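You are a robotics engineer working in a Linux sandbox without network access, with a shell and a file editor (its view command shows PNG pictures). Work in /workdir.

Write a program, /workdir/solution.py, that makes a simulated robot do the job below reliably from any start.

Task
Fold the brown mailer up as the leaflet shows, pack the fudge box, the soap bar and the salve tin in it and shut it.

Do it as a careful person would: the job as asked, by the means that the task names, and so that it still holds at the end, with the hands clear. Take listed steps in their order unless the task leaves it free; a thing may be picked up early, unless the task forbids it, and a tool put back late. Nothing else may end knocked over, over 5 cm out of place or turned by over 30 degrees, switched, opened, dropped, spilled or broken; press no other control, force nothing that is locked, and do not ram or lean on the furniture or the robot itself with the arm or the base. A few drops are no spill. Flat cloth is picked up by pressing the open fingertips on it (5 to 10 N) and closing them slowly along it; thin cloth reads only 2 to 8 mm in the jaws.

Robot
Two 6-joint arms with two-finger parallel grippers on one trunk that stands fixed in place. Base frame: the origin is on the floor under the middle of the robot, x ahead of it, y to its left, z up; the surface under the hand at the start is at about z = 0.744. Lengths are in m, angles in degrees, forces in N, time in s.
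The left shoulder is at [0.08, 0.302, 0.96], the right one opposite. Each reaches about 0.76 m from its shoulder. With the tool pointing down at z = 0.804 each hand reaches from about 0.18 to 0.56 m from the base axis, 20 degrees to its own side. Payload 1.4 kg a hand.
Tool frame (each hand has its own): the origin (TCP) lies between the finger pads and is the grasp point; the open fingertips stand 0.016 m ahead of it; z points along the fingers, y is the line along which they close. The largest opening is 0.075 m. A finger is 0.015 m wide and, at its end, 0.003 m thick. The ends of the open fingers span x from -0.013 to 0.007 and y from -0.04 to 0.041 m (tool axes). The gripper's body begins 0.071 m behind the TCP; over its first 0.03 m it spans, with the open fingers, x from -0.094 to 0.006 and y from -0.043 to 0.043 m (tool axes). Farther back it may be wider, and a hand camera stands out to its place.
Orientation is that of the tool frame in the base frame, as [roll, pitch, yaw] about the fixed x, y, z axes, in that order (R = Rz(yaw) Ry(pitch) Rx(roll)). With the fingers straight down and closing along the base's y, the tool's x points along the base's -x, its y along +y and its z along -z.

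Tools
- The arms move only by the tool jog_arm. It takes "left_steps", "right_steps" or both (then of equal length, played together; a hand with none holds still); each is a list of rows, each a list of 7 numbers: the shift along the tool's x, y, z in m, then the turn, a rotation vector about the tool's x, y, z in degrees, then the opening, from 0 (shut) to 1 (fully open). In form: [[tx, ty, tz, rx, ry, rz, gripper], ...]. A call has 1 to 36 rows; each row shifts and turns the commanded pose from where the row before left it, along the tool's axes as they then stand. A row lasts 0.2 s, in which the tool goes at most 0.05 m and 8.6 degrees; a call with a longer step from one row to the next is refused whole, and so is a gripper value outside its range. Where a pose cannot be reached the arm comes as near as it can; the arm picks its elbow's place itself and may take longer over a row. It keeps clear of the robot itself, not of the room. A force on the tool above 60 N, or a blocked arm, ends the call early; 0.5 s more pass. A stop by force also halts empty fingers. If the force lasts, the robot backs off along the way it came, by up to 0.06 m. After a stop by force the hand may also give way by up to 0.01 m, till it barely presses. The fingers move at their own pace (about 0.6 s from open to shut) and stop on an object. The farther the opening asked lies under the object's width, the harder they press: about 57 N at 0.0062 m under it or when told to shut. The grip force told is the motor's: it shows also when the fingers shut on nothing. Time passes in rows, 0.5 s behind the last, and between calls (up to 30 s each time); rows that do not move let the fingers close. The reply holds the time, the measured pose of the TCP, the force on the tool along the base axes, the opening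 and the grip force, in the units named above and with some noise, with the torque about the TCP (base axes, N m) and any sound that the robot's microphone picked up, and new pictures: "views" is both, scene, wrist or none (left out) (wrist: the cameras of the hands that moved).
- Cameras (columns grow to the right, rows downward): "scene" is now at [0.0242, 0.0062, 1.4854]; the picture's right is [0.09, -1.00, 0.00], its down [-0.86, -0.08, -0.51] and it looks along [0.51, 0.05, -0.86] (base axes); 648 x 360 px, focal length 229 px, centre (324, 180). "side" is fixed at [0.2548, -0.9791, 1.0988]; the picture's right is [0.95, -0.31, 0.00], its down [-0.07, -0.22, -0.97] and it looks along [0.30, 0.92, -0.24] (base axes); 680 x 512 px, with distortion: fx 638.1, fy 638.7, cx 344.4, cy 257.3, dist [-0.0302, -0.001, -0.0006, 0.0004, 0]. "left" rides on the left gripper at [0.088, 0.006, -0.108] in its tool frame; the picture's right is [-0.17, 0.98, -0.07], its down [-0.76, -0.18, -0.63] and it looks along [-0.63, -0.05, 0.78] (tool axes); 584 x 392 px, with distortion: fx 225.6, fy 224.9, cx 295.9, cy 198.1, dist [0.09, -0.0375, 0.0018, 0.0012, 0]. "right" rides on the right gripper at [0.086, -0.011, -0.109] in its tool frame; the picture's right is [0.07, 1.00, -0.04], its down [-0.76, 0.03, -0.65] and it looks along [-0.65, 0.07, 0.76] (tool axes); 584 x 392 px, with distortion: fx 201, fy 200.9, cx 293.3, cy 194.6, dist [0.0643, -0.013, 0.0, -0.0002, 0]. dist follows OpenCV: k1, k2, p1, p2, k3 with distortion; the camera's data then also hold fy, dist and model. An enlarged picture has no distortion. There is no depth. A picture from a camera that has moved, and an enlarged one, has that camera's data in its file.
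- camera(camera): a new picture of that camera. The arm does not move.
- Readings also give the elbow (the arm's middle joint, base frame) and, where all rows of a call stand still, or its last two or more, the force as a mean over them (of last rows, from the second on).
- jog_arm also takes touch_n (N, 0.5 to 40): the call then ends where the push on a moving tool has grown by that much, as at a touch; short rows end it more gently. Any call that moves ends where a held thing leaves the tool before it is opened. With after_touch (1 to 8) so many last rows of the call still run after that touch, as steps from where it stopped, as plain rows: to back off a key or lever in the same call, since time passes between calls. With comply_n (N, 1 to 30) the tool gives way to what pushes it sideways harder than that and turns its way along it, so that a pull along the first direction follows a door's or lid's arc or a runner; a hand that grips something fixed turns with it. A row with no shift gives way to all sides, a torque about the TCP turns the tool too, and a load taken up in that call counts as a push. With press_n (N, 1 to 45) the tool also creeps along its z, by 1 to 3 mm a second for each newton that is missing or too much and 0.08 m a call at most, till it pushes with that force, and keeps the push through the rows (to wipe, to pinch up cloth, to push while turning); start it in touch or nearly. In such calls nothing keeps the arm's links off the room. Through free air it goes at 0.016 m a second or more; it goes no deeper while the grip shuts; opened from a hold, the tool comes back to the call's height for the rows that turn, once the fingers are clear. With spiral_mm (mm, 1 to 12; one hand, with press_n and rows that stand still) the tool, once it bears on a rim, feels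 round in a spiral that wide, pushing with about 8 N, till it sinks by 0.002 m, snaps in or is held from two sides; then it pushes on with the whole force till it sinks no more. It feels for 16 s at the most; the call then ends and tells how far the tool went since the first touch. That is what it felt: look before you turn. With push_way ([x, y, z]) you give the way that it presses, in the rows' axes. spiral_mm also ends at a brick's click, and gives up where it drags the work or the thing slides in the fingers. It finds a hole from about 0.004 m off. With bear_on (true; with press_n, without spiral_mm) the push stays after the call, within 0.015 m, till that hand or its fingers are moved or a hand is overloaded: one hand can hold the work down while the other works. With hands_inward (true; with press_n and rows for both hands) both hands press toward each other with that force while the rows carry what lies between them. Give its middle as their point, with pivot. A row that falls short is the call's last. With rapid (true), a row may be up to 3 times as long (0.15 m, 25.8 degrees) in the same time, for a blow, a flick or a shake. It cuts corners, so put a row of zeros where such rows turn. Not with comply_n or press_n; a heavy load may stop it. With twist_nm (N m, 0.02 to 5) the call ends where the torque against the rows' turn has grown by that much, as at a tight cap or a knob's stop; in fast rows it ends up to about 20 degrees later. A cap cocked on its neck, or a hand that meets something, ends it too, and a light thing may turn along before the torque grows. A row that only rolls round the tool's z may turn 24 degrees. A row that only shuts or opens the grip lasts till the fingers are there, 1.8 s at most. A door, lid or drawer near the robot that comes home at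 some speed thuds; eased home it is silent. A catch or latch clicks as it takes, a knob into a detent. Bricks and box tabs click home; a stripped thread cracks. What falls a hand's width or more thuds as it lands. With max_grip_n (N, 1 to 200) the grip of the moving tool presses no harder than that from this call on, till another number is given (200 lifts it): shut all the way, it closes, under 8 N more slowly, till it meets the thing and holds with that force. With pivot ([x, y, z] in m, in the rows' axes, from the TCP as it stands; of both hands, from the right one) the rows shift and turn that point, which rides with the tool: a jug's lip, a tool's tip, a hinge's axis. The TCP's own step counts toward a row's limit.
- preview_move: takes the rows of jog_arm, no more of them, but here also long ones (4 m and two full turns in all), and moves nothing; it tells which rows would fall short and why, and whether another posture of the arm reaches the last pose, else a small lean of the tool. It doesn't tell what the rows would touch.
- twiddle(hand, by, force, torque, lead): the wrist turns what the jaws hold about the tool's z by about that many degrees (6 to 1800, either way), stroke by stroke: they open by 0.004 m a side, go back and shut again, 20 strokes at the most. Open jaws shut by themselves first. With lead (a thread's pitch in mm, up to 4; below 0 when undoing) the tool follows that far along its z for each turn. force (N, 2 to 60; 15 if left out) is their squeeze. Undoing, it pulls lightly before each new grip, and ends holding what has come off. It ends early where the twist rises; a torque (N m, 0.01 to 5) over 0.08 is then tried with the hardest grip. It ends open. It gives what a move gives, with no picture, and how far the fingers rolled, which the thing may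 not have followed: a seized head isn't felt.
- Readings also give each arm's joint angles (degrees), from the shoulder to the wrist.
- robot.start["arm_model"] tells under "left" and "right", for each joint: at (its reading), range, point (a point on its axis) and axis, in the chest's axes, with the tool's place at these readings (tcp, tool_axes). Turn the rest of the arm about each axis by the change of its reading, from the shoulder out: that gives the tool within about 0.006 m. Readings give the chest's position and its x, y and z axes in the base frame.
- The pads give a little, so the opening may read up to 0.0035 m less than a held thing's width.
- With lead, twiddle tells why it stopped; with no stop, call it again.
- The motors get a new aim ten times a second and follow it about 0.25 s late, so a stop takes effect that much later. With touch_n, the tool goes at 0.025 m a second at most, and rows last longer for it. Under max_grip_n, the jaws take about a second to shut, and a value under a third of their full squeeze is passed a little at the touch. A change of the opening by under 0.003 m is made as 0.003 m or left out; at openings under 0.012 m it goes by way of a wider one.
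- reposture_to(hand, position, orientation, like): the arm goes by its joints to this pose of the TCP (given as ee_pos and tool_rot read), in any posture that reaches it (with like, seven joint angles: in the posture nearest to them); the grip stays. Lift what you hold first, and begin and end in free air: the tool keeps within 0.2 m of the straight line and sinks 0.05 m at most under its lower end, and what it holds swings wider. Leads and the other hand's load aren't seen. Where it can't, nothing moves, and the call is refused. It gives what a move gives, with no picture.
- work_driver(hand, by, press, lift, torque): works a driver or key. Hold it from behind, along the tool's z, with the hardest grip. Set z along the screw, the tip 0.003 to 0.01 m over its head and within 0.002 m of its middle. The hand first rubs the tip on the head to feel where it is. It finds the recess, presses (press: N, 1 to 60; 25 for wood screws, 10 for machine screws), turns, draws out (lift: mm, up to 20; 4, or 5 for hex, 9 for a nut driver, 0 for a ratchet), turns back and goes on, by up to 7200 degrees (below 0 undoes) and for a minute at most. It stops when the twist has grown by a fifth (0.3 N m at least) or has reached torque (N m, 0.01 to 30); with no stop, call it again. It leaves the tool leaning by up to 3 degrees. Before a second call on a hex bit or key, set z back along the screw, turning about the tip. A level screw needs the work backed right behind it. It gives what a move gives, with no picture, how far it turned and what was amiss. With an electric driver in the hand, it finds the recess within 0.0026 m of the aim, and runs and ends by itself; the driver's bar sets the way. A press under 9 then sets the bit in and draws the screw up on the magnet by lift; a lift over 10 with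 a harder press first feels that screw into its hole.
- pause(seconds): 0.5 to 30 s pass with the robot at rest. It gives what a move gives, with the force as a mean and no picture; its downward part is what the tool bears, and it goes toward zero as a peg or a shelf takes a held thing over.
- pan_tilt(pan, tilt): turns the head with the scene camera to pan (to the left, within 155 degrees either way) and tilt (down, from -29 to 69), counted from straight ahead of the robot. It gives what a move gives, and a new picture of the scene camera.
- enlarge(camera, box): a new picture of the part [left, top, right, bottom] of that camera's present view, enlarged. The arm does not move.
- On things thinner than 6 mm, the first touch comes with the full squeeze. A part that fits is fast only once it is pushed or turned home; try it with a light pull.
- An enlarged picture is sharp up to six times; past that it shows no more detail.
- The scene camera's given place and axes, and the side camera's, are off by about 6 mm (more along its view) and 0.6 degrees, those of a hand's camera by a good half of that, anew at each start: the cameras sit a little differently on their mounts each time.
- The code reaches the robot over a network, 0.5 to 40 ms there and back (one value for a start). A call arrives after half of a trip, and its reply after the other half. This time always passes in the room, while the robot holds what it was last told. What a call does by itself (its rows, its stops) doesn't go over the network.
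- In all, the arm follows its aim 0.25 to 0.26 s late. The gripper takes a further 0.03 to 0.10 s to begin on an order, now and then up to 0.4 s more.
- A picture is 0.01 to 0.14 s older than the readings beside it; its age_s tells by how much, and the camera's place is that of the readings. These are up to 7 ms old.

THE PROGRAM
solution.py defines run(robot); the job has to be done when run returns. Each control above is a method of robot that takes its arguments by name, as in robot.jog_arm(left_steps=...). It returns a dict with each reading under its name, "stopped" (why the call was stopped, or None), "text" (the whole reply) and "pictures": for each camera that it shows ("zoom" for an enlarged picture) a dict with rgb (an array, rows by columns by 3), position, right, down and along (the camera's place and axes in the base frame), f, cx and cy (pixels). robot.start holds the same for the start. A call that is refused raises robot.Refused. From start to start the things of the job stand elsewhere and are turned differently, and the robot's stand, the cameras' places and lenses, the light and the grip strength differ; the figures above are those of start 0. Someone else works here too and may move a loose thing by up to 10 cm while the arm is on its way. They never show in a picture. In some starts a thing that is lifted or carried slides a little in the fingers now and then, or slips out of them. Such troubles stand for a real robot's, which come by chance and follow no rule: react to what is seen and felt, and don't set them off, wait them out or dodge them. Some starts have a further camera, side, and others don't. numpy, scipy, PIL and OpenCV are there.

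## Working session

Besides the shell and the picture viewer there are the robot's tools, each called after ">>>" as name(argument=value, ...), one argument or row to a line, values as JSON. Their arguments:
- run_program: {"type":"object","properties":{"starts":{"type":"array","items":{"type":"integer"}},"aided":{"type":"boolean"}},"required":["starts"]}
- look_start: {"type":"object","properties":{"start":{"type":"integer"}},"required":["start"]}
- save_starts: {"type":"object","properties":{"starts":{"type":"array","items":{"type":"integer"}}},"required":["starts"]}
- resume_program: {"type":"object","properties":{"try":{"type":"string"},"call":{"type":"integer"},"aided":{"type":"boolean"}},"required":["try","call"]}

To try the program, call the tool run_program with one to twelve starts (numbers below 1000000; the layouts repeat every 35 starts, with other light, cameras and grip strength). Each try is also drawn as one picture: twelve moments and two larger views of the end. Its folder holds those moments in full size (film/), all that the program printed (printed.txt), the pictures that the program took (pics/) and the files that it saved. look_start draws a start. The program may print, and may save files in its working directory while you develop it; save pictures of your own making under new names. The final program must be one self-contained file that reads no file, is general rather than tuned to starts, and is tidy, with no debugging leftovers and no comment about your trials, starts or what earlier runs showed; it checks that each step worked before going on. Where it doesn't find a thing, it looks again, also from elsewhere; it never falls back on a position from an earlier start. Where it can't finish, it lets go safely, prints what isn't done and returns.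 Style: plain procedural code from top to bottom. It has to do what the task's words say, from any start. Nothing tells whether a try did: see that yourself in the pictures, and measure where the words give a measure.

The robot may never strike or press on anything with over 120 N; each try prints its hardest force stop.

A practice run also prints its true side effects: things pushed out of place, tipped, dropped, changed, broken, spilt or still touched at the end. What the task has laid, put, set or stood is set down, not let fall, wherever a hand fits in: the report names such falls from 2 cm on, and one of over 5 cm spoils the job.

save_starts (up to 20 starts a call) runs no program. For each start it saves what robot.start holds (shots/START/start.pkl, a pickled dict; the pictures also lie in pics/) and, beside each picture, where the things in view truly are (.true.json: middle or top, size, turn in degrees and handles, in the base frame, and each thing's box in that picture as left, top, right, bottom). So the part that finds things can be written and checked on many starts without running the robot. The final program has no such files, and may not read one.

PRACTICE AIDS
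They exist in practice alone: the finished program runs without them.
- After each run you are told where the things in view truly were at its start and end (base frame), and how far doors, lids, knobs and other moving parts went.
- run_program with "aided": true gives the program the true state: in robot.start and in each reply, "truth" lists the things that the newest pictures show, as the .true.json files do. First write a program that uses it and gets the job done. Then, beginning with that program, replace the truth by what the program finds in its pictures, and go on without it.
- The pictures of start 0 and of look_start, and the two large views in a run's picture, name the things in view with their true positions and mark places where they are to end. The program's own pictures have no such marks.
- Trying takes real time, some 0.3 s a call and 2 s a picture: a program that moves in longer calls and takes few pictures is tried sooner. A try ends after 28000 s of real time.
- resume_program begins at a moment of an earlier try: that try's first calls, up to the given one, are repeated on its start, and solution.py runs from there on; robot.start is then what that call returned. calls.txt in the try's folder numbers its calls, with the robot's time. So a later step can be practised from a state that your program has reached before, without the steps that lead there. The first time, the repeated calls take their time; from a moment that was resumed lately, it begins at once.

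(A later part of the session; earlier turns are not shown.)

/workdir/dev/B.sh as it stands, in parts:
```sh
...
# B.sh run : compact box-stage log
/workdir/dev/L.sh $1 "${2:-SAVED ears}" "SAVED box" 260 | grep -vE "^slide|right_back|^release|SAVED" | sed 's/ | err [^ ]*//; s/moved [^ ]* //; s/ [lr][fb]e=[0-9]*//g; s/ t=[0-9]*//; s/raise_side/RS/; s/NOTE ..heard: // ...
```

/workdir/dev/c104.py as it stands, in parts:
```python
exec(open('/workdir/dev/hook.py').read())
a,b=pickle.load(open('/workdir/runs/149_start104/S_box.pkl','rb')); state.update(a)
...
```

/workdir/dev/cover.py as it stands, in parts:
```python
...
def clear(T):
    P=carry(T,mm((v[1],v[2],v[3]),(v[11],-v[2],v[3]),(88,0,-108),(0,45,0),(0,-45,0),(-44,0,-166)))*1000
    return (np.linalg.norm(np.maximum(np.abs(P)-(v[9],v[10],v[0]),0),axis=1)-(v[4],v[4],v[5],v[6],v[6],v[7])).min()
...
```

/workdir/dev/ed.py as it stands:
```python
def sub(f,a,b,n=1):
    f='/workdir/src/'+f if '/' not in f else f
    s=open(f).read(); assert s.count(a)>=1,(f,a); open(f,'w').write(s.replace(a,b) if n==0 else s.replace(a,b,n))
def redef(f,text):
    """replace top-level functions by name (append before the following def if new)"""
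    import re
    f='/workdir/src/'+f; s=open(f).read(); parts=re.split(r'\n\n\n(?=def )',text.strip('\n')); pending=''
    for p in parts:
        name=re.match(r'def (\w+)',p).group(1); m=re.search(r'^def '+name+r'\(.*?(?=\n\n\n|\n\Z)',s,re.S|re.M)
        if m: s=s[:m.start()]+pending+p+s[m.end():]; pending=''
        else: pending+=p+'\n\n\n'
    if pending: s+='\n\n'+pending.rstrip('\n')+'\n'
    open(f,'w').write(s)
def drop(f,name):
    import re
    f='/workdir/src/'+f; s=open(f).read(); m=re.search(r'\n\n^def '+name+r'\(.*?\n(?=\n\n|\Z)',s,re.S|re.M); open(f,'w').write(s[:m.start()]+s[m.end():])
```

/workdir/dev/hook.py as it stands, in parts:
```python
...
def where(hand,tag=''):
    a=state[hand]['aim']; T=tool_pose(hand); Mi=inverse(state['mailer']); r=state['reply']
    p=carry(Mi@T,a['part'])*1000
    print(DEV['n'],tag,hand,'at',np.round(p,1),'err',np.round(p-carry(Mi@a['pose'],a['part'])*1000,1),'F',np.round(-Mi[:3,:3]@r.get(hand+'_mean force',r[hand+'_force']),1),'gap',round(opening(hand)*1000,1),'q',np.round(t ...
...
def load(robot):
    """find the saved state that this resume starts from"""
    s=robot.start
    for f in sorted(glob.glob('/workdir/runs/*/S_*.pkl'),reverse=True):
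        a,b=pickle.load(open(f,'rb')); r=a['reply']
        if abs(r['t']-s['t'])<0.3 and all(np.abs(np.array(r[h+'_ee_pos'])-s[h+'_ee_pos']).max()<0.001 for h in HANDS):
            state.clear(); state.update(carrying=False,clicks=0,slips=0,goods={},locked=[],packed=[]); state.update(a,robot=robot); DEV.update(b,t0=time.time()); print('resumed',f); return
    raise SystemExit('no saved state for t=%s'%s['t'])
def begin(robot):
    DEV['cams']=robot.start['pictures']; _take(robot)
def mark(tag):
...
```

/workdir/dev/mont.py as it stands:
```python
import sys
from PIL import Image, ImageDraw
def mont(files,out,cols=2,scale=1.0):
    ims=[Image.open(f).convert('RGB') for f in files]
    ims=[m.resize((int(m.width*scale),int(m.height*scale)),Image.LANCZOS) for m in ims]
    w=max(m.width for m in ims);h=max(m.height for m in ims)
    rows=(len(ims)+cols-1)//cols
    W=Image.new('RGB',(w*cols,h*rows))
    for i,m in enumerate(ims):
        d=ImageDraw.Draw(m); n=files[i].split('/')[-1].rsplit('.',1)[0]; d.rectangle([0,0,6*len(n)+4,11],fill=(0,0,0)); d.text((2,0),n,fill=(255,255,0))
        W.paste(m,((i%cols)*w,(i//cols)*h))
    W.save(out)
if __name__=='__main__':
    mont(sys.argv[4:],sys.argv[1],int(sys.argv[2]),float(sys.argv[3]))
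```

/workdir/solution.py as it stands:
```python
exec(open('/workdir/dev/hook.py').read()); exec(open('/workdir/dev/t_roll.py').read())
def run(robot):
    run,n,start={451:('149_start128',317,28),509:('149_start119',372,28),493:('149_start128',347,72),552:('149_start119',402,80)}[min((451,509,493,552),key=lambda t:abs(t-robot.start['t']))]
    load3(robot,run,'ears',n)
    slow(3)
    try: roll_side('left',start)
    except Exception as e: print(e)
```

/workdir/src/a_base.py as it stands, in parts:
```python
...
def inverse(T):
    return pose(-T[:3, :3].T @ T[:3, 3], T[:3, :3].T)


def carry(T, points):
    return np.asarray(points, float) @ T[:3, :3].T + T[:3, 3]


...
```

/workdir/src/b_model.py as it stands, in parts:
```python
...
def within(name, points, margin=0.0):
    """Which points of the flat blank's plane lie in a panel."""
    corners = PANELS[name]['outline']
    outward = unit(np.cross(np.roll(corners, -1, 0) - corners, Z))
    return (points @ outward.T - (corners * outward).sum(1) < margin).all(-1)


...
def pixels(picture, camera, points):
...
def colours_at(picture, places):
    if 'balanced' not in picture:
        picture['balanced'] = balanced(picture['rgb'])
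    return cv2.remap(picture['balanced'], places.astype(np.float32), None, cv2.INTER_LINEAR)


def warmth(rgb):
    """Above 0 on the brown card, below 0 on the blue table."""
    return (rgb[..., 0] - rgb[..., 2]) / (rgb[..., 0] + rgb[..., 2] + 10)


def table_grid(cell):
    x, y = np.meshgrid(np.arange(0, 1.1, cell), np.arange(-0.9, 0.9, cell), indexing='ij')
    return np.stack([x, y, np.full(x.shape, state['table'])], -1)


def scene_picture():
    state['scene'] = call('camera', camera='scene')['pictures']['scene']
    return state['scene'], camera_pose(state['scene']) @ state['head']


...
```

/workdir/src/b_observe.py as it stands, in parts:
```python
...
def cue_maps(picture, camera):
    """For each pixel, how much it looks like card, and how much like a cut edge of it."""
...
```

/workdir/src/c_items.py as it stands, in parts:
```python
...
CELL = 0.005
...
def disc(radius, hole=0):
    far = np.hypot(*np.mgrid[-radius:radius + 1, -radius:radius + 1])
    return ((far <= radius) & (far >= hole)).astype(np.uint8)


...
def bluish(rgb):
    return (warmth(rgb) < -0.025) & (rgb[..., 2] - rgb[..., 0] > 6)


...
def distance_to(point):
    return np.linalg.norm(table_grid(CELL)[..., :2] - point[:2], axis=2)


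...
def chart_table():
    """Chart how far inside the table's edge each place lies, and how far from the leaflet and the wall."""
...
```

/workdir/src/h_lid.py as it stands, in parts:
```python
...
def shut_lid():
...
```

View /workdir/pics/m.png

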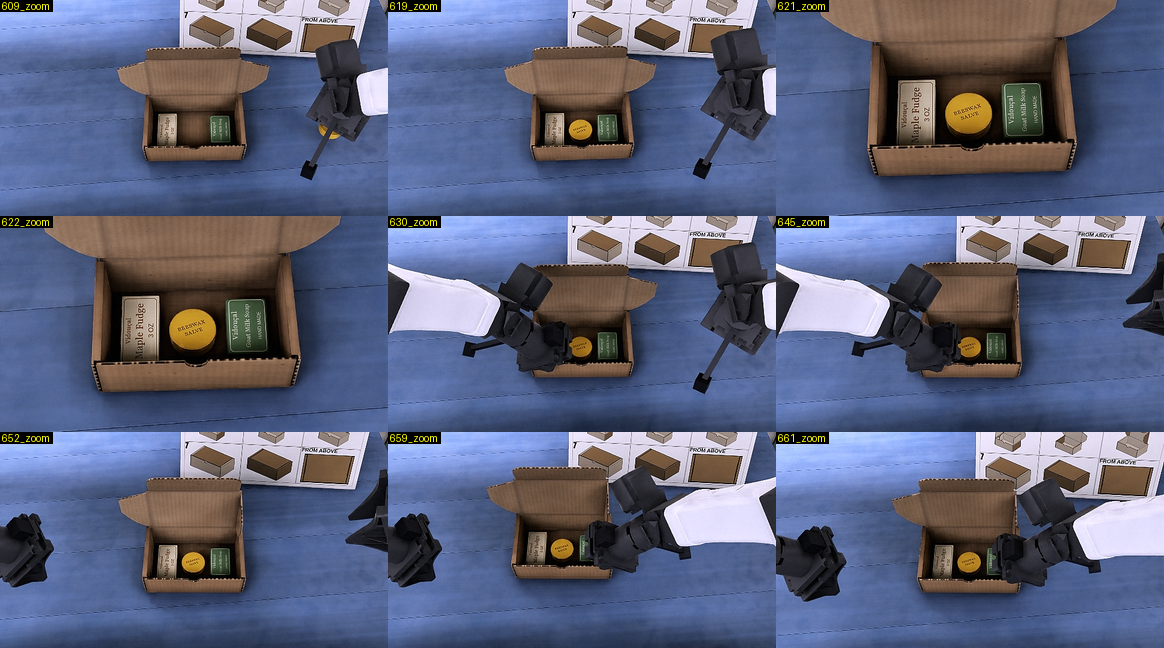

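```bash
cd /workdir && sed -n 76,145p src/c_items.py; cat src/b_observe.py | sed -n 60,154p; python3 dev/mont.py pics/m.png 3 0.8 pics/n.png $(ls runs/149_start104/pics/*scene.png | head -12 | tail -5)
```

```text
    goes_on = np.abs(np.log((rgb[np.abs(outside(fit.x, rays) - 0.008) < 0.003] + 4) / (colour + 4))).max(1) < 0.22
    return {'name': name, 'pose': rough @ shape(fit.x)[0], 'size': shape(fit.x)[1],
            'doubt': tint_doubt(name, colour, table) + (len(angles) - (np.abs(fit.fun) < 2).sum()) / 4
            + (fit.x[3] / 0.1) ** 2 + 60 * goes_on.sum() / (len(goes_on) + 1)}


def see_item(name, picture, camera, region, enlarge=False):
    """Try the places in a region that have an item's colour and the table round them; None if it is at none."""
    grid = table_grid(CELL) + TALL * Z
    rgb = colours_at(picture, pixels(picture, camera, grid))
    weight = bluish(rgb)[..., None] + np.full(3, 0.001)
    table = averaged(rgb * weight, disc(20, 10)) / averaged(weight, disc(20, 10))
    bare = bluish(rgb) & (tints(rgb, table) < (0.25, 9, 0.45)).all(-1)
    ringed = averaged(bare, disc(14, 10))
    doubt = tint_doubt(name, averaged(rgb, disc(3)), table) + 40 * averaged(bare, disc(4))
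    doubt = np.where(region & (ringed > 0.3), doubt + 30 * np.maximum(0.8 - ringed, 0) ** 2, np.inf)
    best = {'doubt': 13}
    for _ in range(6):
        if doubt.min() > 20 or best['doubt'] < 5:
            break
        spot = grid[np.unravel_index(doubt.argmin(), doubt.shape)]
        doubt[np.linalg.norm(grid - spot, axis=2) < 0.04] = np.inf
        view = close_up(spot, 0.11) if enlarge else (picture, camera)
        fit = min((fit_item(kind, *view, pose(spot)) for kind in GOODS), key=lambda fit: fit['doubt'])
        if fit['doubt'] < best['doubt'] and fit['name'] == name:
            best = fit
    return best if 'pose' in best else None


def distance_to(point):
    return np.linalg.norm(table_grid(CELL)[..., :2] - point[:2], axis=2)


def look_up(chart, points):
    """The values of a chart of the table at points."""
    cells = np.clip(np.round((np.asarray(points)[..., :2] + (0, 0.9)) / CELL).astype(int), 0, np.array(state[chart].shape) - 1)
    return state[chart][cells[..., 0], cells[..., 1]]


def chart_table():
    """Chart how far inside the table's edge each place lies, and how far from the leaflet and the wall."""
    picture, camera = scene_picture()
    grid = table_grid(CELL)
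    rgb = cv2.blur(colours_at(picture, pixels(picture, camera, grid)), (3, 3))
    blank = np.any([within(name, carry(inverse(state['mailer']), grid), 0.012) for name in PANELS], 0)
    usual = np.median(rgb[(distance_to(on(0, 60, 0)) < 0.3) & bluish(rgb)], 0)
    blue = ((warmth(rgb) < 0.45 * warmth(usual)) & (rgb[..., 2] > 0.3 * usual[2])).astype(np.uint8)
    _, parts, sizes, _ = cv2.connectedComponentsWithStats(cv2.morphologyEx(blue, cv2.MORPH_OPEN, disc(4)))
    blue = ((parts > 0) & (sizes[parts, cv2.CC_STAT_AREA] > 1500)).astype(np.uint8)
    top = cv2.fillConvexPoly(0 * blue, cv2.convexHull(cv2.findNonZero(blue)), 1)
    blocked = ((blue == 0) & ~blank & (top.cumsum(0) > 16)).astype(np.uint8)
    parts = cv2.connectedComponents(cv2.morphologyEx(blocked, cv2.MORPH_OPEN, disc(3)))[1]
    blocked = (parts > 0) & np.isin(parts, parts[-1])
    state.update(inside=CELL * cv2.distanceTransform(top, cv2.DIST_L2, 5),
                 room=CELL * cv2.distanceTransform((~blocked).astype(np.uint8), cv2.DIST_L2, 5))


def find_item(name):
    """Look for an item with the scene camera, and if it isn't seen, with the hands' cameras."""
    region = cv2.dilate(state['inside'], disc(14)) > 0
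    park()
    item = see_item(name, *scene_picture(), region, enlarge=True)
    for hand, x, y in [(hand, x, y) for hand in HANDS for x, y in ((0.33, 0.45), (0.33, 0.2), (0.48, 0.3))]:
        if item is None:
            T = tool_at((x, SIDE[hand] * y, state['table'] + 0.2), axes((2.5 * (x - 0.33), 0, -1), x=-X))
            move({hand: swing(hand, T, state['table'] + 0.18)}, speed=0.35, spin=80, wait=0.4)
            item = see_item(name, *hand_camera(hand), region & (state['room'] > 0))
            park()
    require(item is not None, f'the {name} cannot be found')
    state['goods'][name] = item
    stack = np.array([poses[name] for name in PANELS])
    R, origins, lens = stack[:, :3, :3], stack[:, None, :3, 3], camera[:3, 3]
    points = (R[OWNERS] @ EDGE_POINTS[..., None])[..., 0] + origins[OWNERS, 0]
    facing = ((R[OWNERS] @ EDGE_OUTWARD[..., None])[..., 0] * unit(lens - points)).sum(1)
    points, facing = points[facing > 0], facing[facing > 0]
    start, end = (points - origins) @ R - CARD / 2 * Z, (lens - origins) @ R - CARD / 2 * Z
    share = start[..., 2:] / (start[..., 2:] - end[..., 2:])
    beyond = (start + share * (end - start)) @ OUTWARD.transpose(0, 2, 1) - (OUTLINES * OUTWARD).sum(2)[:, None]
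    hidden = ((share[..., 0] > 0.002) & (beyond < 0.001).all(2)).any(0)
    return points, np.minimum(2 * facing, 1) * ~hidden


def climb(score, values, moves, steps):
    """Step along the moves for as long as that raises the score, in ever smaller steps."""
    best = score(values)
    for step in steps:
        before = -np.inf
        while best > before + 5:
            before = best
            for change in (sign * step * move for move in moves if move.any() for sign in (1, -1)):
                while (tried := score(values + change)) > best:
                    best, values = tried, values + change
    return values


def fit_mailer(picture, camera, expected, locked):
    """The pose and the folds that best cover the card in a picture and meet its cut edges, and how well they do."""
    card, cut = cue_maps(picture, camera)
    old = np.array([0, 0, 0] + [state['folds'][name] for name in JOINTS])
    hoped = np.array([0, 0, 0] + [expected.get(name, state['folds'][name]) for name in JOINTS])
    firmness = np.array([1, 1, 2] + [(1.5 if name in expected else 6) * (5 if name == 'lid' else 1) for name in JOINTS])
    moves = {name: move * (name not in locked) for name, move in zip(['x', 'y', 'yaw'] + JOINTS, np.eye(len(old)))}

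    def shape(v):
        return state['mailer'] @ pose(mm(v[0], v[1], 0), turn(Z, v[2] / 2)), dict(zip(JOINTS, v[3:]))

    def score(v):
        poses = panel_poses(*shape(v))
        points, shown = edges_in_view(camera, poses)
        edges = cv2.remap(cut, pixels(picture, camera, points)[None].astype(np.float32), None, cv2.INTER_LINEAR)[0]
        under_table = sum(min(0, angle) for name, angle in zip(JOINTS, v[3:]) if PANELS[name]['parent'] == 'floor')
        return card[covered(picture, camera, poses)].sum() + 12 * edges @ shown + 50 * under_table - firmness @ np.hypot(v - hoped, 2)

    values = max((climb(score, v, list(moves.values())[:3], (32, 12, 4, 1.5)) for v in (old, hoped)), key=score)
    sides = [(moves[hand + ' outer wall'], moves[hand + ' inner wall']) for hand in HANDS if hand + ' outer wall' in expected]
    for outer, inner in sides:
        values = max([values] + [values + outer * (a - values @ outer) + inner * (b - values @ inner)
                                 for a in range(0, 91, 10) for b in range(0, 141, 20)], key=score)
    for name in [name for name in moves if name in expected and moves[name].any()] * 2:
        move = moves[name]
        low, high = sorted((old @ move, hoped @ move))
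        angles = np.arange(-52 if 'ear' in name else low - 20, high + 21, 4)
        values = max([values] + [values + move * (a - values @ move) for a in angles], key=score)
    paired = [moves['back wall'] - 1.5 * moves['lid'] + 0.5 * moves['tuck'], moves['lid'] - 2 * moves['tuck'],
              moves['y'] + 0.4 * moves['back wall'] - moves['front wall']] + [outer - 2 * inner for outer, inner in sides]
    place, folds = shape(climb(score, values, list(moves.values()) + paired, (8, 4, 2, 1, 0.5)))
    return place, folds, np.mean(card[covered(picture, camera, panel_poses(place, folds))] > -0.5)


def seek_mailer(picture, camera, folds):
    """The rough pose of a mailer that has been moved far, by sliding its shape over a picture at every turn."""
    card, found = cue_maps(picture, camera)[0], []
    middle = pixels(picture, camera, on(0, 0, 0)).astype(int)
    spots = table_grid(CELL)[(distance_to(on(0, 0, 0)) < 0.25) & (state['inside'] > 0)]
    for yaw in range(-90, 91, 6):
        place = state['mailer'] @ pose(axes=turn(Z, yaw))
        shape = covered(picture, camera, panel_poses(place, folds)).astype(np.float32)
        fits = cv2.filter2D(card, -1, shape, anchor=middle.tolist(), borderType=cv2.BORDER_CONSTANT)
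        fits = cv2.remap(fits, pixels(picture, camera, spots)[None].astype(np.float32), None, cv2.INTER_LINEAR)[0]
        found.append((fits.max(), pose(spots[fits.argmax()], place[:3, :3])))
    return max(found, key=lambda entry: entry[0])[1]


def observe(expected):
    """See where the mailer is and how it is folded, after a step that should have set the expected folds."""
    before = state['mailer']
    for attempt in range(4):
        scene = scene_picture()
        if attempt == 2:
            state['mailer'] = before
            state['mailer'] = seek_mailer(*scene, {**state['folds'], **expected})
        if attempt == 3:
            expected = {**state['folds'], **expected}
        place, folds, match = fit_mailer(*close_up(on(0, 30, 60), 0.22), expected, state['locked'])
        jumped, state['mailer'] = astray(place) > 3, place
        if match > (0.93 if attempt == 3 else 0.96) and not jumped:
            state['folds'] = folds
            return
    state['mailer'] = before
    require(False, 'the mailer is not as it should be')


def folds_of(*words):
    """The present folds of the panels that have one of the words in their name."""
    return {name: angle for name, angle in state['folds'].items() if any(word in name for word in words)}
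```

View /workdir/pics/m.png

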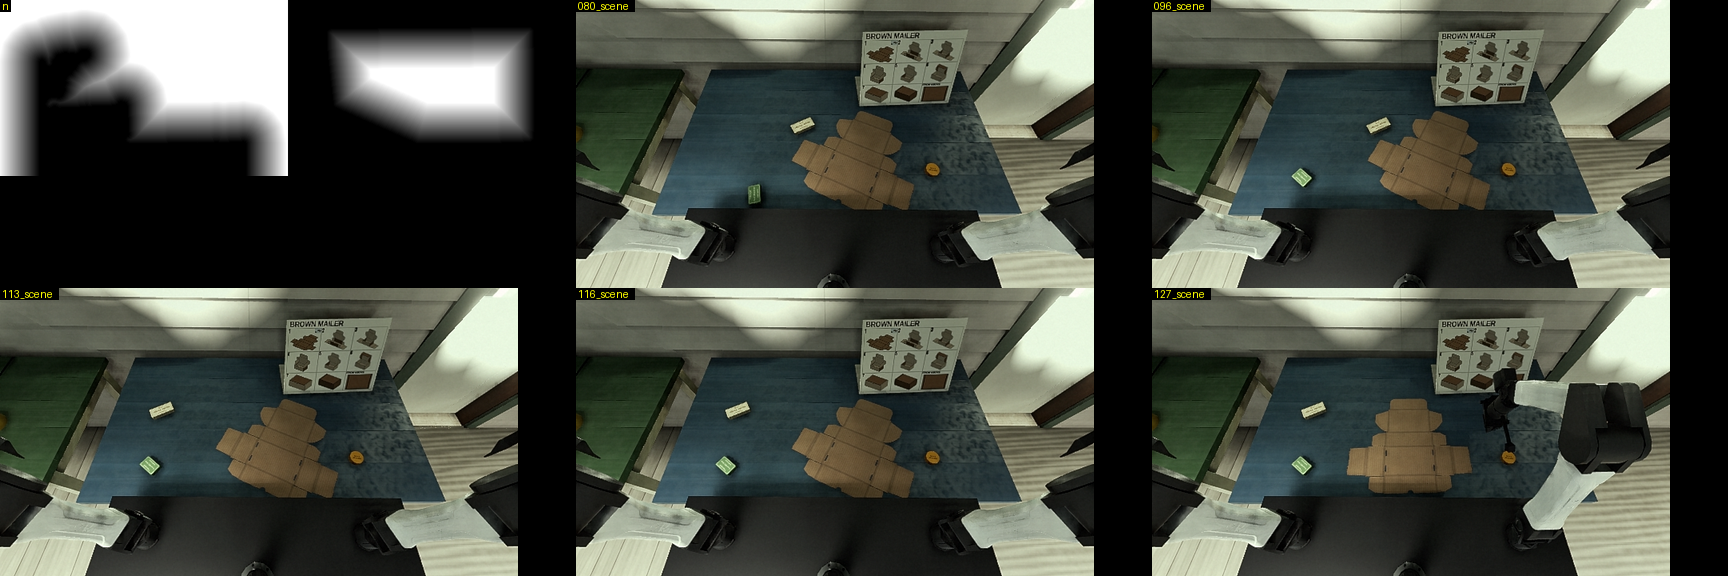

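```bash
cd /workdir && grep -n "def warmth" -A3 src/b_model.py; grep -n "def scene_picture" -A6 src/b_model.py; grep -n "def table_grid" -A5 src/b_model.py; grep -n "'inside'\|'room'" src/*.py | cut -c1-170; cat > dev/ch.py <<'E'
exec(open('/workdir/dev/hook.py').read())
import sys
seen={}
for f in sorted(glob.glob('/workdir/runs/1[1-9]*/S_cal.pkl')): seen[f.split('start')[1].split('/')[0]]=f
ims=[]
for k,f in seen.items():
    a,b=pickle.load(open(f,'rb')); state.clear(); state.update(a)
    pic=state['scene']
    def call(name,**kw): return {'pictures':{'scene':pic}}
    picture,camera=scene_picture(); grid=table_grid(CELL); rgb=cv2.blur(colours_at(picture,pixels(picture,camera,grid)),(3,3))
    usual=np.median(rgb[(distance_to(on(0,60,0))<0.3)&bluish(rgb)],0)
    far=rgb[-20:,100:260].reshape(-1,3)
    chart_table()
    near=rgb[64:90,70:290].reshape(-1,3); near=near[warmth(near)<warmth(np.median(far,0))]
    if len(sys.argv)>1: print(k,usual.round(),f"{warmth(usual):.2f} far",np.percentile(warmth(far),(2,50,98)).round(2),'table',np.percentile(warmth(near),(50,90,97)).round(2))
    im=np.ascontiguousarray(np.clip(rgb,0,255).astype(np.uint8)[...,::-1])
    for m,c in ((state['inside']>0,(0,255,0)),(state['room']==0,(0,0,255))):
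        cv2.drawContours(im,cv2.findContours(m.astype(np.uint8),cv2.RETR_LIST,cv2.CHAIN_APPROX_NONE)[0],-1,c,2)
    im=np.ascontiguousarray(im[::-1,::-1]); im=cv2.resize(im,None,fx=0.62,fy=0.62,interpolation=cv2.INTER_AREA); cv2.putText(im,k,(2,12),0,0.45,(0,255,255)); ims.append(im)
while len(ims)%8: ims.append(0*ims[0])
cv2.imwrite('/workdir/pics/m.png',np.vstack([np.hstack(ims[i:i+8]) for i in range(0,len(ims),8)]))
E
python3 dev/ch.py 1 | sed 's/  */ /g' | tr '\n' ';'
```

```text
110:def warmth(rgb):
111-    """Above 0 on the brown card, below 0 on the blue table."""
112-    return (rgb[..., 0] - rgb[..., 2]) / (rgb[..., 0] + rgb[..., 2] + 10)
113-
120:def scene_picture():
121-    state['scene'] = call('camera', camera='scene')['pictures']['scene']
122-    return state['scene'], camera_pose(state['scene']) @ state['head']
123-
124-
125-def close_up(point, radius):
126-    """An enlarged scene picture of the ball round a point, and its camera's true pose."""
115:def table_grid(cell):
116-    x, y = np.meshgrid(np.arange(0, 1.1, cell), np.arange(-0.9, 0.9, cell), indexing='ij')
117-    return np.stack([x, y, np.full(x.shape, state['table'])], -1)
118-
119-
120-def scene_picture():
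src/b_observe.py:35:    return (look_up('inside', points) > 0) & (look_up('room', points) > 0)
src/b_observe.py:123:    spots = table_grid(CELL)[(distance_to(on(0, 0, 0)) < 0.25) & (state['inside'] > 0)]
src/c_items.py:135:    region = cv2.dilate(state['inside'], disc(14)) > 0
src/c_items.py:142:            item = see_item(name, *hand_camera(hand), region & (state['room'] > 0))
src/d_lay.py:44:    return look_up('room', corners).min() > 0.012 and leeway(hand, T) > margin
src/d_lay.py:146:    needs = [state['inside'] - 0.075, state['room'] - 0.06, side * grid[..., 1] - 0.1]
src/d_lay.py:148:    wishes = [2 * elbow_room(grid), elbow_room(grid) - 0.04, state['room'] - 0.12, distance_to(on(0, 60, 0)) - 0.32,
src/d_lay.py:234:        return min(look_up('room', outline).min() - 0.025, look_up('inside', carry(place, MIDDLE)) - 0.08,
src/d_lay.py:248:        if apart > 0.08 and look_up('inside', track).min() > 0.015 and min(map(safety, places)) > safety(start) - 0.004:
src/f_sides.py:52:        near_leaflet = name == 'right back ear' and look_up('room', carry(box_place(), mm(240, 0, 0))) < 0.2
src/h_lid.py:123:    print('side view',F('lid'),F('tuck')); pickle.dump((hand_camera(hand),{k:v for k,v in state.items() if k not in('robot','inside','room','scene')}),op
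70 [61. 72. 91.] -0.19 far [0.07 0.08 0.42] table [-0.19 -0.16 0.04];71 [ 81. 94. 117.] -0.17 far [-0.13 0.02 0.25] table [-0.17 -0.1 -0. ];72 [43. 59. 74.] -0.24 far [-0.03 0.03 0.12] table [-0.25 -0.22 -0.09];73 [ 80. 103. 129.] -0.23 far [0.02 0.05 0.13] table [-0.22 -0.19 -0.02];74 [58. 66. 84.] -0.17 far [-0.01 -0.01 -0. ] table [-0.19 -0.17 -0.15];75 [60. 84. 96.] -0.22 far [-0.03 -0.03 -0.02] table [-0.2 -0.19 -0.13];76 [38. 47. 52.] -0.14 far [0.02 0.04 0.36] table [-0.15 -0.11 -0.08];77 [46. 55. 70.] -0.19 far [-0.03 -0.02 -0. ] table [-0.2 -0.16 -0.14];78 [38. 48. 59.] -0.20 far [-0. 0.01 0.25] table [-0.19 -0.18 -0.17];79 [ 60. 75. 107.] -0.26 far [0.06 0.07 0.28] table [-0.26 -0.23 0.01];80 [31. 44. 54.] -0.23 far [-0.03 -0.02 0.02] table [-0.25 -0.21 -0.14];81 [40. 47. 57.] -0.17 far [-0.22 0.02 0.19] table [-0.15 -0.09 0.03];82 [ 69. 84. 100.] -0.17 far [-0.22 0.11 0.18] table [-0.17 -0.15 -0.05];83 [66. 84. 94.] -0.17 far [0.05 0.06 0.35] table [-0.18 -0.14 -0.08];85 [54. 66. 77.] -0.17 far [0.03 0.04 0.4 ] table [-0.17 -0.05 0.01];86 [39. 51. 65.] -0.23 far [-0.05 -0.03 0.26] table [-0.24 -0.22 -0.09];87 [53. 64. 76.] -0.16 far [-0.02 -0. 0.31] table [-0.17 -0.14 -0.09];88 [58. 75. 87.] -0.18 far [-0.01 0.01 0.03] table [-0.19 -0.17 -0.06];89 [26. 43. 48.] -0.26 far [-0.02 -0.01 0. ] table [-0.24 -0.21 -0.12];90 [60. 84. 87.] -0.17 far [-0.2 0.04 0.24] table [-0.17 -0.12 0.04];92 [ 64. 81. 102.] -0.22 far [-0.01 0.02 0.3 ] table [-0.2 -0.1 0.01];93 [ 84. 100. 121.] -0.17 far [0.01 0.02 0.03] table [-0.17 -0.14 -0.02];94 [46. 58. 68.] -0.18 far [0.03 0.04 0.06] table [-0.18 -0.14 -0.06];95 [42. 46. 65.] -0.20 far [0.01 0.02 0.03] table [-0.19 -0.16 -0.05];100 [49. 63. 71.] -0.17 far [-0.17 0.02 0.29] table [-0.18 -0.15 -0.09];101 [55. 72. 80.] -0.17 far [-0.17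 0.05 0.33] table [-0.18 -0.14 0.05];102 [53. 62. 78.] -0.18 far [0.01 0.02 0.37] table [-0.15 -0.12 -0.04];103 [ 78. 101. 121.] -0.20 far [-0.22 0.02 0.04] table [-0.2 -0.19 -0.06];104 [31. 44. 45.] -0.17 far [0.05 0.06 0.37] table [-0.17 -0.06 -0.05];105 [33. 47. 53.] -0.21 far [-0.04 -0.03 0.25] table [-0.19 -0.14 -0.12];108 [65. 74. 97.] -0.18 far [-0.02 -0.01 0.08] table [-0.19 -0.17 -0.11];119 [ 74. 92. 108.] -0.17 far [0.01 0.04 0.29] table [-0.17 -0.14 -0. ];132 [31. 38. 46.] -0.18 far [0.03 0.05 0.08] table [-0.15 -0.1 -0.07];161 [53. 66. 97.] -0.28 far [0. 0.01 0.3 ] table [-0.26 -0.23 -0.07];96 [ 67. 78. 106.] -0.21 far [-0.01 -0. 0.33] table [-0.2 -0.17 -0.08];99 [55. 63. 84.] -0.19 far [0.03 0.04 0.25] table [-0.2 -0.18 -0.02];122 [ 60. 75. 102.] -0.24 far [0.01 0.02 0.33] table [-0.24 -0.21 -0.1 ];123 [49. 68. 84.] -0.25 far [-0.02 -0. 0.03] table [-0.26 -0.21 -0.08];124 [ 81. 105. 118.] -0.18 far [-0. 0.03 0.08] table [-0.17 -0.15 -0.04];125 [58. 67. 87.] -0.19 far [-0.22 -0.02 0.29] table [-0.19 -0.18 -0.12];127 [64. 83. 95.] -0.19 far [0.03 0.05 0.32] table [-0.17 -0.02 0.04];128 [41. 61. 74.] -0.26 far [-0.03 -0.02 -0.02] table [-0.26 -0.15 -0.03];129 [50. 68. 76.] -0.19 far [0.06 0.08 0.09] table [-0.19 -0.15 0.01];
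```

View /workdir/pics/m.png

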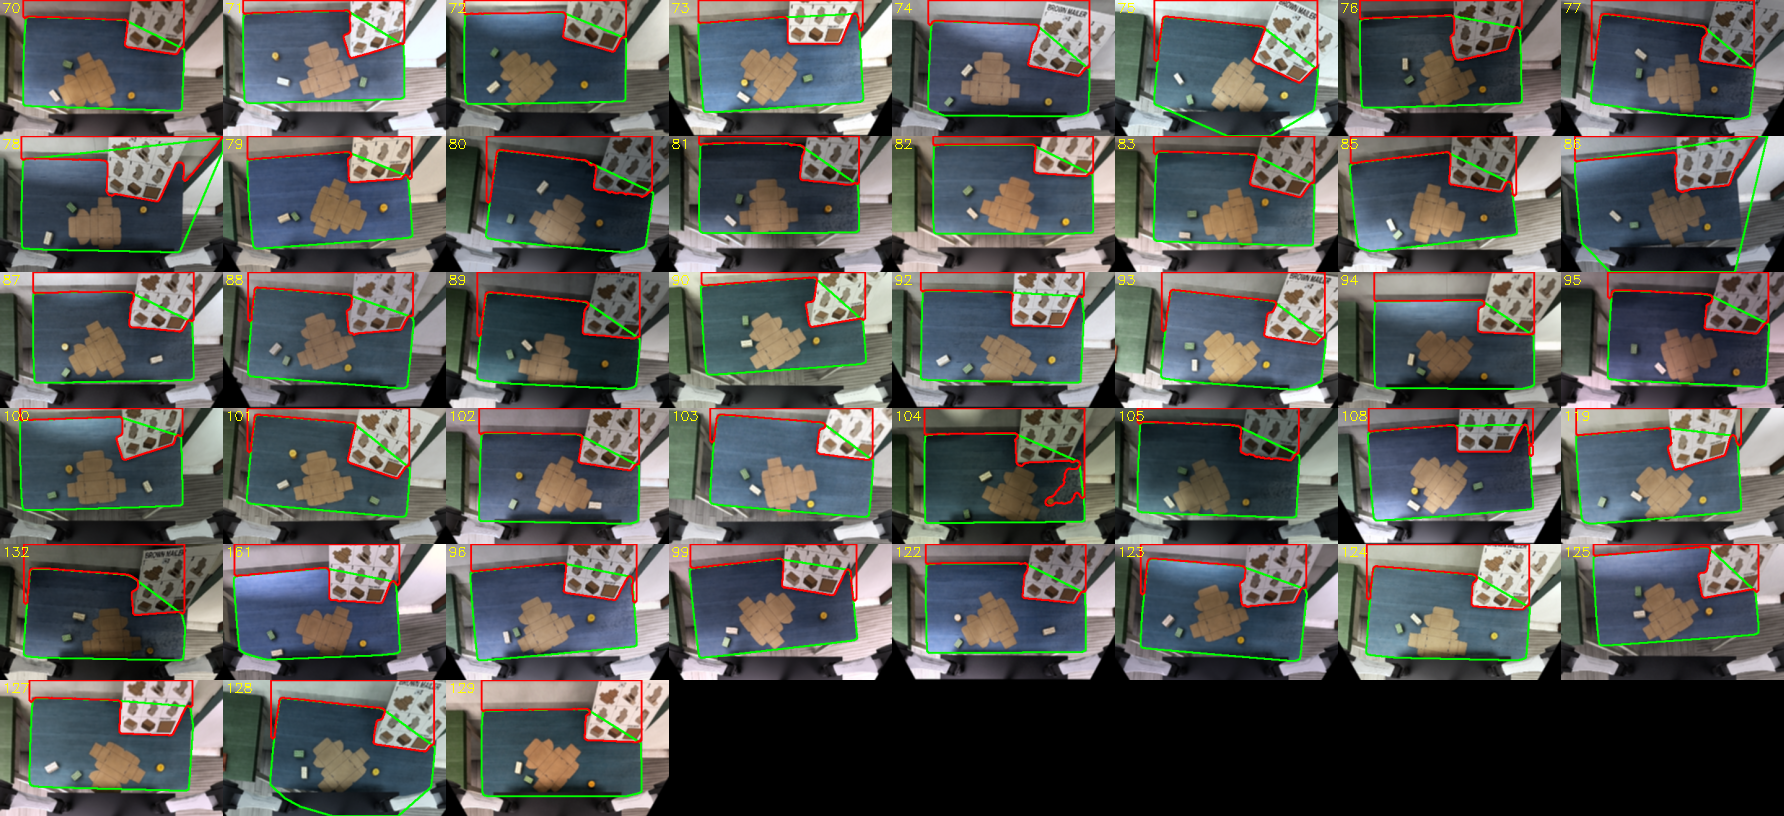

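```bash
cd /workdir && python3 - <<'E'
exec(open('dev/ed.py').read())
redef('c_items.py','''def chart_table():
    """Chart how far inside the table's edge each place lies, and how far from the leaflet and the wall."""
    picture, camera = scene_picture()
    grid = table_grid(CELL)
    rgb = cv2.blur(colours_at(picture, pixels(picture, camera, grid)), (3, 3))
    blank = np.any([within(name, carry(inverse(state['mailer']), grid), 0.012) for name in PANELS], 0)
    usual, wall = np.median(rgb[(distance_to(on(0, 60, 0)) < 0.3) & bluish(rgb)], 0), np.median(rgb[-20:, 100:-100], (0, 1))
    blueness = (warmth(rgb) - warmth(wall)) / (warmth(usual) - warmth(wall)) * (rgb[..., 2] > 0.3 * usual[2])
    _, parts, sizes, _ = cv2.connectedComponentsWithStats(cv2.morphologyEx(np.uint8(blueness > 0.62), cv2.MORPH_OPEN, disc(4)))
    blue = np.uint8((parts > 0) & (sizes[parts, cv2.CC_STAT_AREA] > 1500))
    top = cv2.fillConvexPoly(0 * blue, cv2.convexHull(cv2.findNonZero(blue)), 1)
    blocked = np.uint8((blueness < 0.33) & ~blank & (top.cumsum(0) > 16))
    parts = cv2.connectedComponents(cv2.morphologyEx(blocked, cv2.MORPH_OPEN, disc(3)))[1]
    blocked = (parts > 0) & np.isin(parts, parts[-1])
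    state.update(inside=CELL * cv2.distanceTransform(top, cv2.DIST_L2, 5),
                 room=CELL * cv2.distanceTransform(np.uint8(~blocked), cv2.DIST_L2, 5))
''')
E
python3 dev/ch.py
```

```text
(no output)
```

View /workdir/pics/m.png

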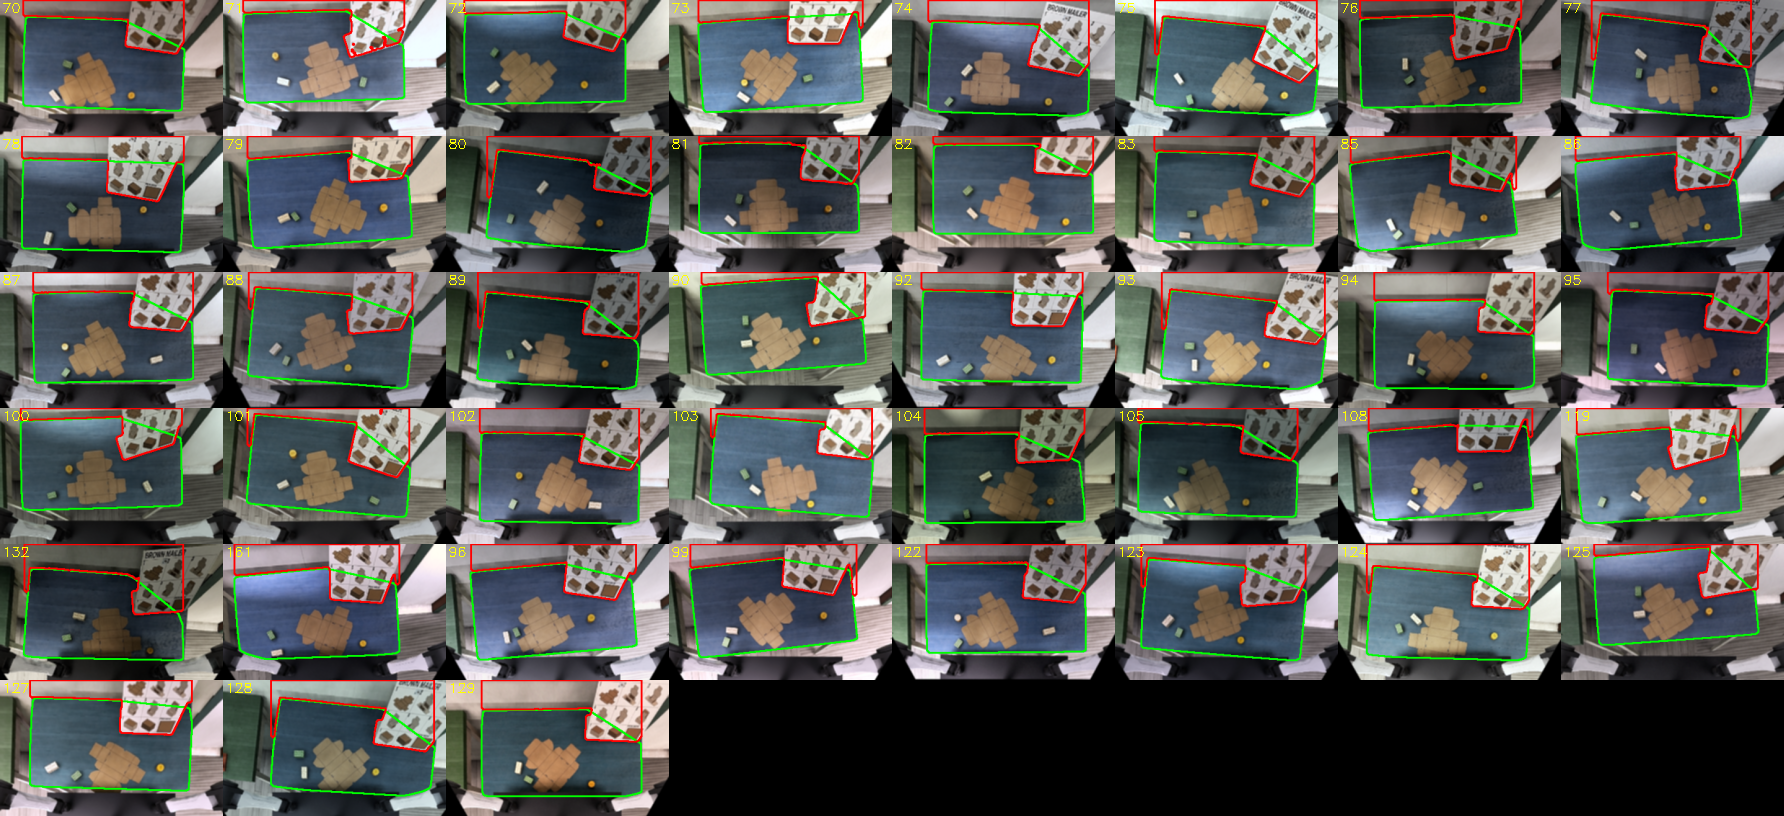

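```bash
cd /workdir && python3 - <<'E'
exec(open('dev/ed.py').read())
sub('c_items.py',"np.uint8((blueness < 0.33) & ~blank","np.uint8((blueness < np.where(rgb[..., 0] > wall[0], 0.62, 0.33)) & ~blank")
E
sed -n 1,58p src/b_observe.py | grep -n "def cue_maps" -A18; cat dev/o2.py | head -30; for r in runs/14[29]*; do grep -h "^shut_lid" $r/log.txt | head -1 | sed 's/.*moved [^ ]* //; s/| err [^ ]*//; s/ [lr][wi][tw]=[0-9]*//g'; done | tr '\n' ';'; python3 - <<'E'
exec(open('/workdir/dev/hook.py').read())
ims=[]
for f in ['149_start122/V_575_shut_lid.pkl']+[sorted(glob.glob('/workdir/runs/149_start123/V_*shut_lid.pkl'))[0][14:]]:
    d=pickle.load(open('/workdir/runs/'+f,'rb')); a,b=pickle.load(open('/workdir/runs/'+f.split('/')[0]+'/S_cal.pkl','rb')); state.update(a); state.update(d['state'])
    card,cut=cue_maps(d['pic'],d['cam'])
    im=d['pic']['rgb'][...,::-1]; c=cv2.cvtColor(np.uint8(np.clip(cut*200,0,255)),cv2.COLOR_GRAY2BGR)
    ims.append(np.hstack([im[40:300,190:460],c[40:300,190:460]]))
cv2.imwrite('/workdir/pics/m.png',cv2.resize(np.hstack(ims),None,fx=1.5,fy=1.5))
E
```

```text
38:def cue_maps(picture, camera):
39-    """For each pixel, how much it looks like card, and how much like a cut edge of it."""
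40-    rgb, hidden = balanced(picture['rgb']), arm_mask(picture, camera)
41-    card = np.clip((warmth(cv2.GaussianBlur(rgb, (0, 0), 0.8)) - 0.1) / 0.08, -1, 1)
42-    card = np.clip(2 * cv2.GaussianBlur(card, (0, 0), 1.8) + 0.55, -1, 1)
43-    card = np.where(card > 0, card * before_table(picture, camera), card * ~hidden * np.clip(rgb.max(2) / 20, 0, 1))
44-    light = np.log(rgb[..., 0] + 12)
45-    rough = cv2.GaussianBlur(np.abs(cv2.GaussianBlur(light, (0, 0), 0.7) - cv2.GaussianBlur(light, (0, 0), 2)), (0, 0), 1.5)
46-    beside_arm = cv2.dilate((hidden & (cv2.blur(card, (5, 5)) < 0.2)).astype(np.uint8), np.ones((13, 13))) > 0
47-    return card, np.where(beside_arm, 0, np.tanh(rough / 0.12) - 0.45).astype(np.float32)
48-
49-
50-def covered(picture, camera, poses):
51-    """The pixels of a picture that panels with these poses cover."""
52-    mask = np.zeros(picture['rgb'].shape[:2], np.uint8)
53-    for corners in 16 * pixels(picture, camera, [carry(poses[name], slab) for name, slab in zip(PANELS, SLABS)]):
54-        cv2.fillConvexPoly(mask, cv2.convexHull(corners.astype(np.int32)), 1, shift=4)
55-    return mask > 0
56-
import glob,pickle,cv2,numpy as np,sys,time,os
os.environ['OMP_NUM_THREADS']='1'; cv2.setNumThreads(1)
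for f in sorted(glob.glob('/workdir/src/*.py')): exec(compile(open(f).read(),f,'exec'))
from multiprocessing import Pool
ab=lambda k:''.join(w[0] for w in k.split())
def draw(d,place,folds,col,im):
    P=panel_poses(place,folds)
    for n,p in PANELS.items(): cv2.polylines(im,[((pixels(d['pic'],d['cam'],carry(P[n],p['outline']))*2+0.5)*16).astype(np.int32)],True,col,1,cv2.LINE_AA,4)
def one(f):
    d=pickle.load(open(f,'rb')); state.clear(); state.update(pickle.load(open(sorted(glob.glob(os.path.dirname(f)+'/S_*'))[0],'rb'))[0]); state.update(d['state']); state['mailer']=d['prior'][0]; state['folds']={**dict.fromkeys(PANELS,0.),**d['prior'][1]}
    P=float(os.environ.get('P',0)); rg=np.random.default_rng(len(f)+int(f.split('V_')[1][:3])); a=rg.uniform(0,360); state['mailer']=state['mailer']@pose(mm(P*cos(a),P*sin(a),0),turn(Z,rg.uniform(-1,1)*P/5))
    t=time.time(); r=fit_mailer(d['pic'],d['cam'],d['expected'],state.get('locked',[])); place,folds=r[:2]; t=time.time()-t
    D=inverse(d['mailer'])@place; e={'x':D[0,3]*1000,'y':D[1,3]*1000,'yaw':heading(D[:,0]),**{n:folds[n]-d['folds'][n] for n in JOINTS if n in d['seen']}}
    im=d['pic']['rgb'].copy(); m=arm_mask(d['pic'],d['cam']); im[m]=im[m]*0.7+(0,0,70); im=cv2.resize(im,None,fx=2,fy=2); draw(d,d['mailer'],d['folds'],(0,255,0),im); draw(d,place,folds,(255,0,0),im)
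    cv2.putText(im,f[5:],(130,20),0,0.6,(255,255,0)); cv2.imwrite('/tmp/o_'+f[5:].replace('/','_')[:-4]+'.png',im[:,120:-120,::-1])
    lim=lambda n:{'x':1.5,'y':1.5,'yaw':0.6,'back wall':2,'front wall':3,'lid':2.5,'tuck':4}.get(n,6)
    bad=' '.join(f"{ab(n) if n in PANELS else n}{v:+.1f}"+(f"({d['folds'][n]:.0f})" if n in PANELS else '') for n,v in e.items() if abs(v)>lim(n)*float(os.environ.get('L',1)))
    return f,t,e,bad,r[2:]
if __name__=='__main__':
    fs=sorted(sum([glob.glob('runs/%s.pkl'%a) for a in sys.argv[1:]],[]))
    R=Pool(2).map(one,fs,1)
    for f,t,e,bad,x in R:
        if bad and not os.environ.get('Q'): print(f[5:-4].replace('_start','.').replace('/V_',' ')[:26],bad,*np.round(x,2))
    print('time',np.mean([r[1] for r in R]), np.round(np.percentile([r[4] for r in R],(0,5,50,100)),2) if R[0][4] else '')
    print(' '.join(f"{ab(n) if n in PANELS else n} {np.median(v):+.1f}±{np.percentile(np.abs(v),90):.1f}" for n in ['x','y','yaw']+JOINTS if (v:=[r[2][n] for r in R if n in r[2]])))
l=2 t=63  true;t=66  true;l=1 t=64  true ;l=1 t=62  true ;l=2 t=63  true;l=2 t=64  true;t=64  true t=61;l=-1 t=64  true t=61;l=-1 t=67  true ;l=2 t=121  true t=62;t=63  true;t=64  true;l=2 t=62  true;t=65  true;l=2 t=65  true;t=71  true;t=64  true ;l=2 t=61  true;
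```

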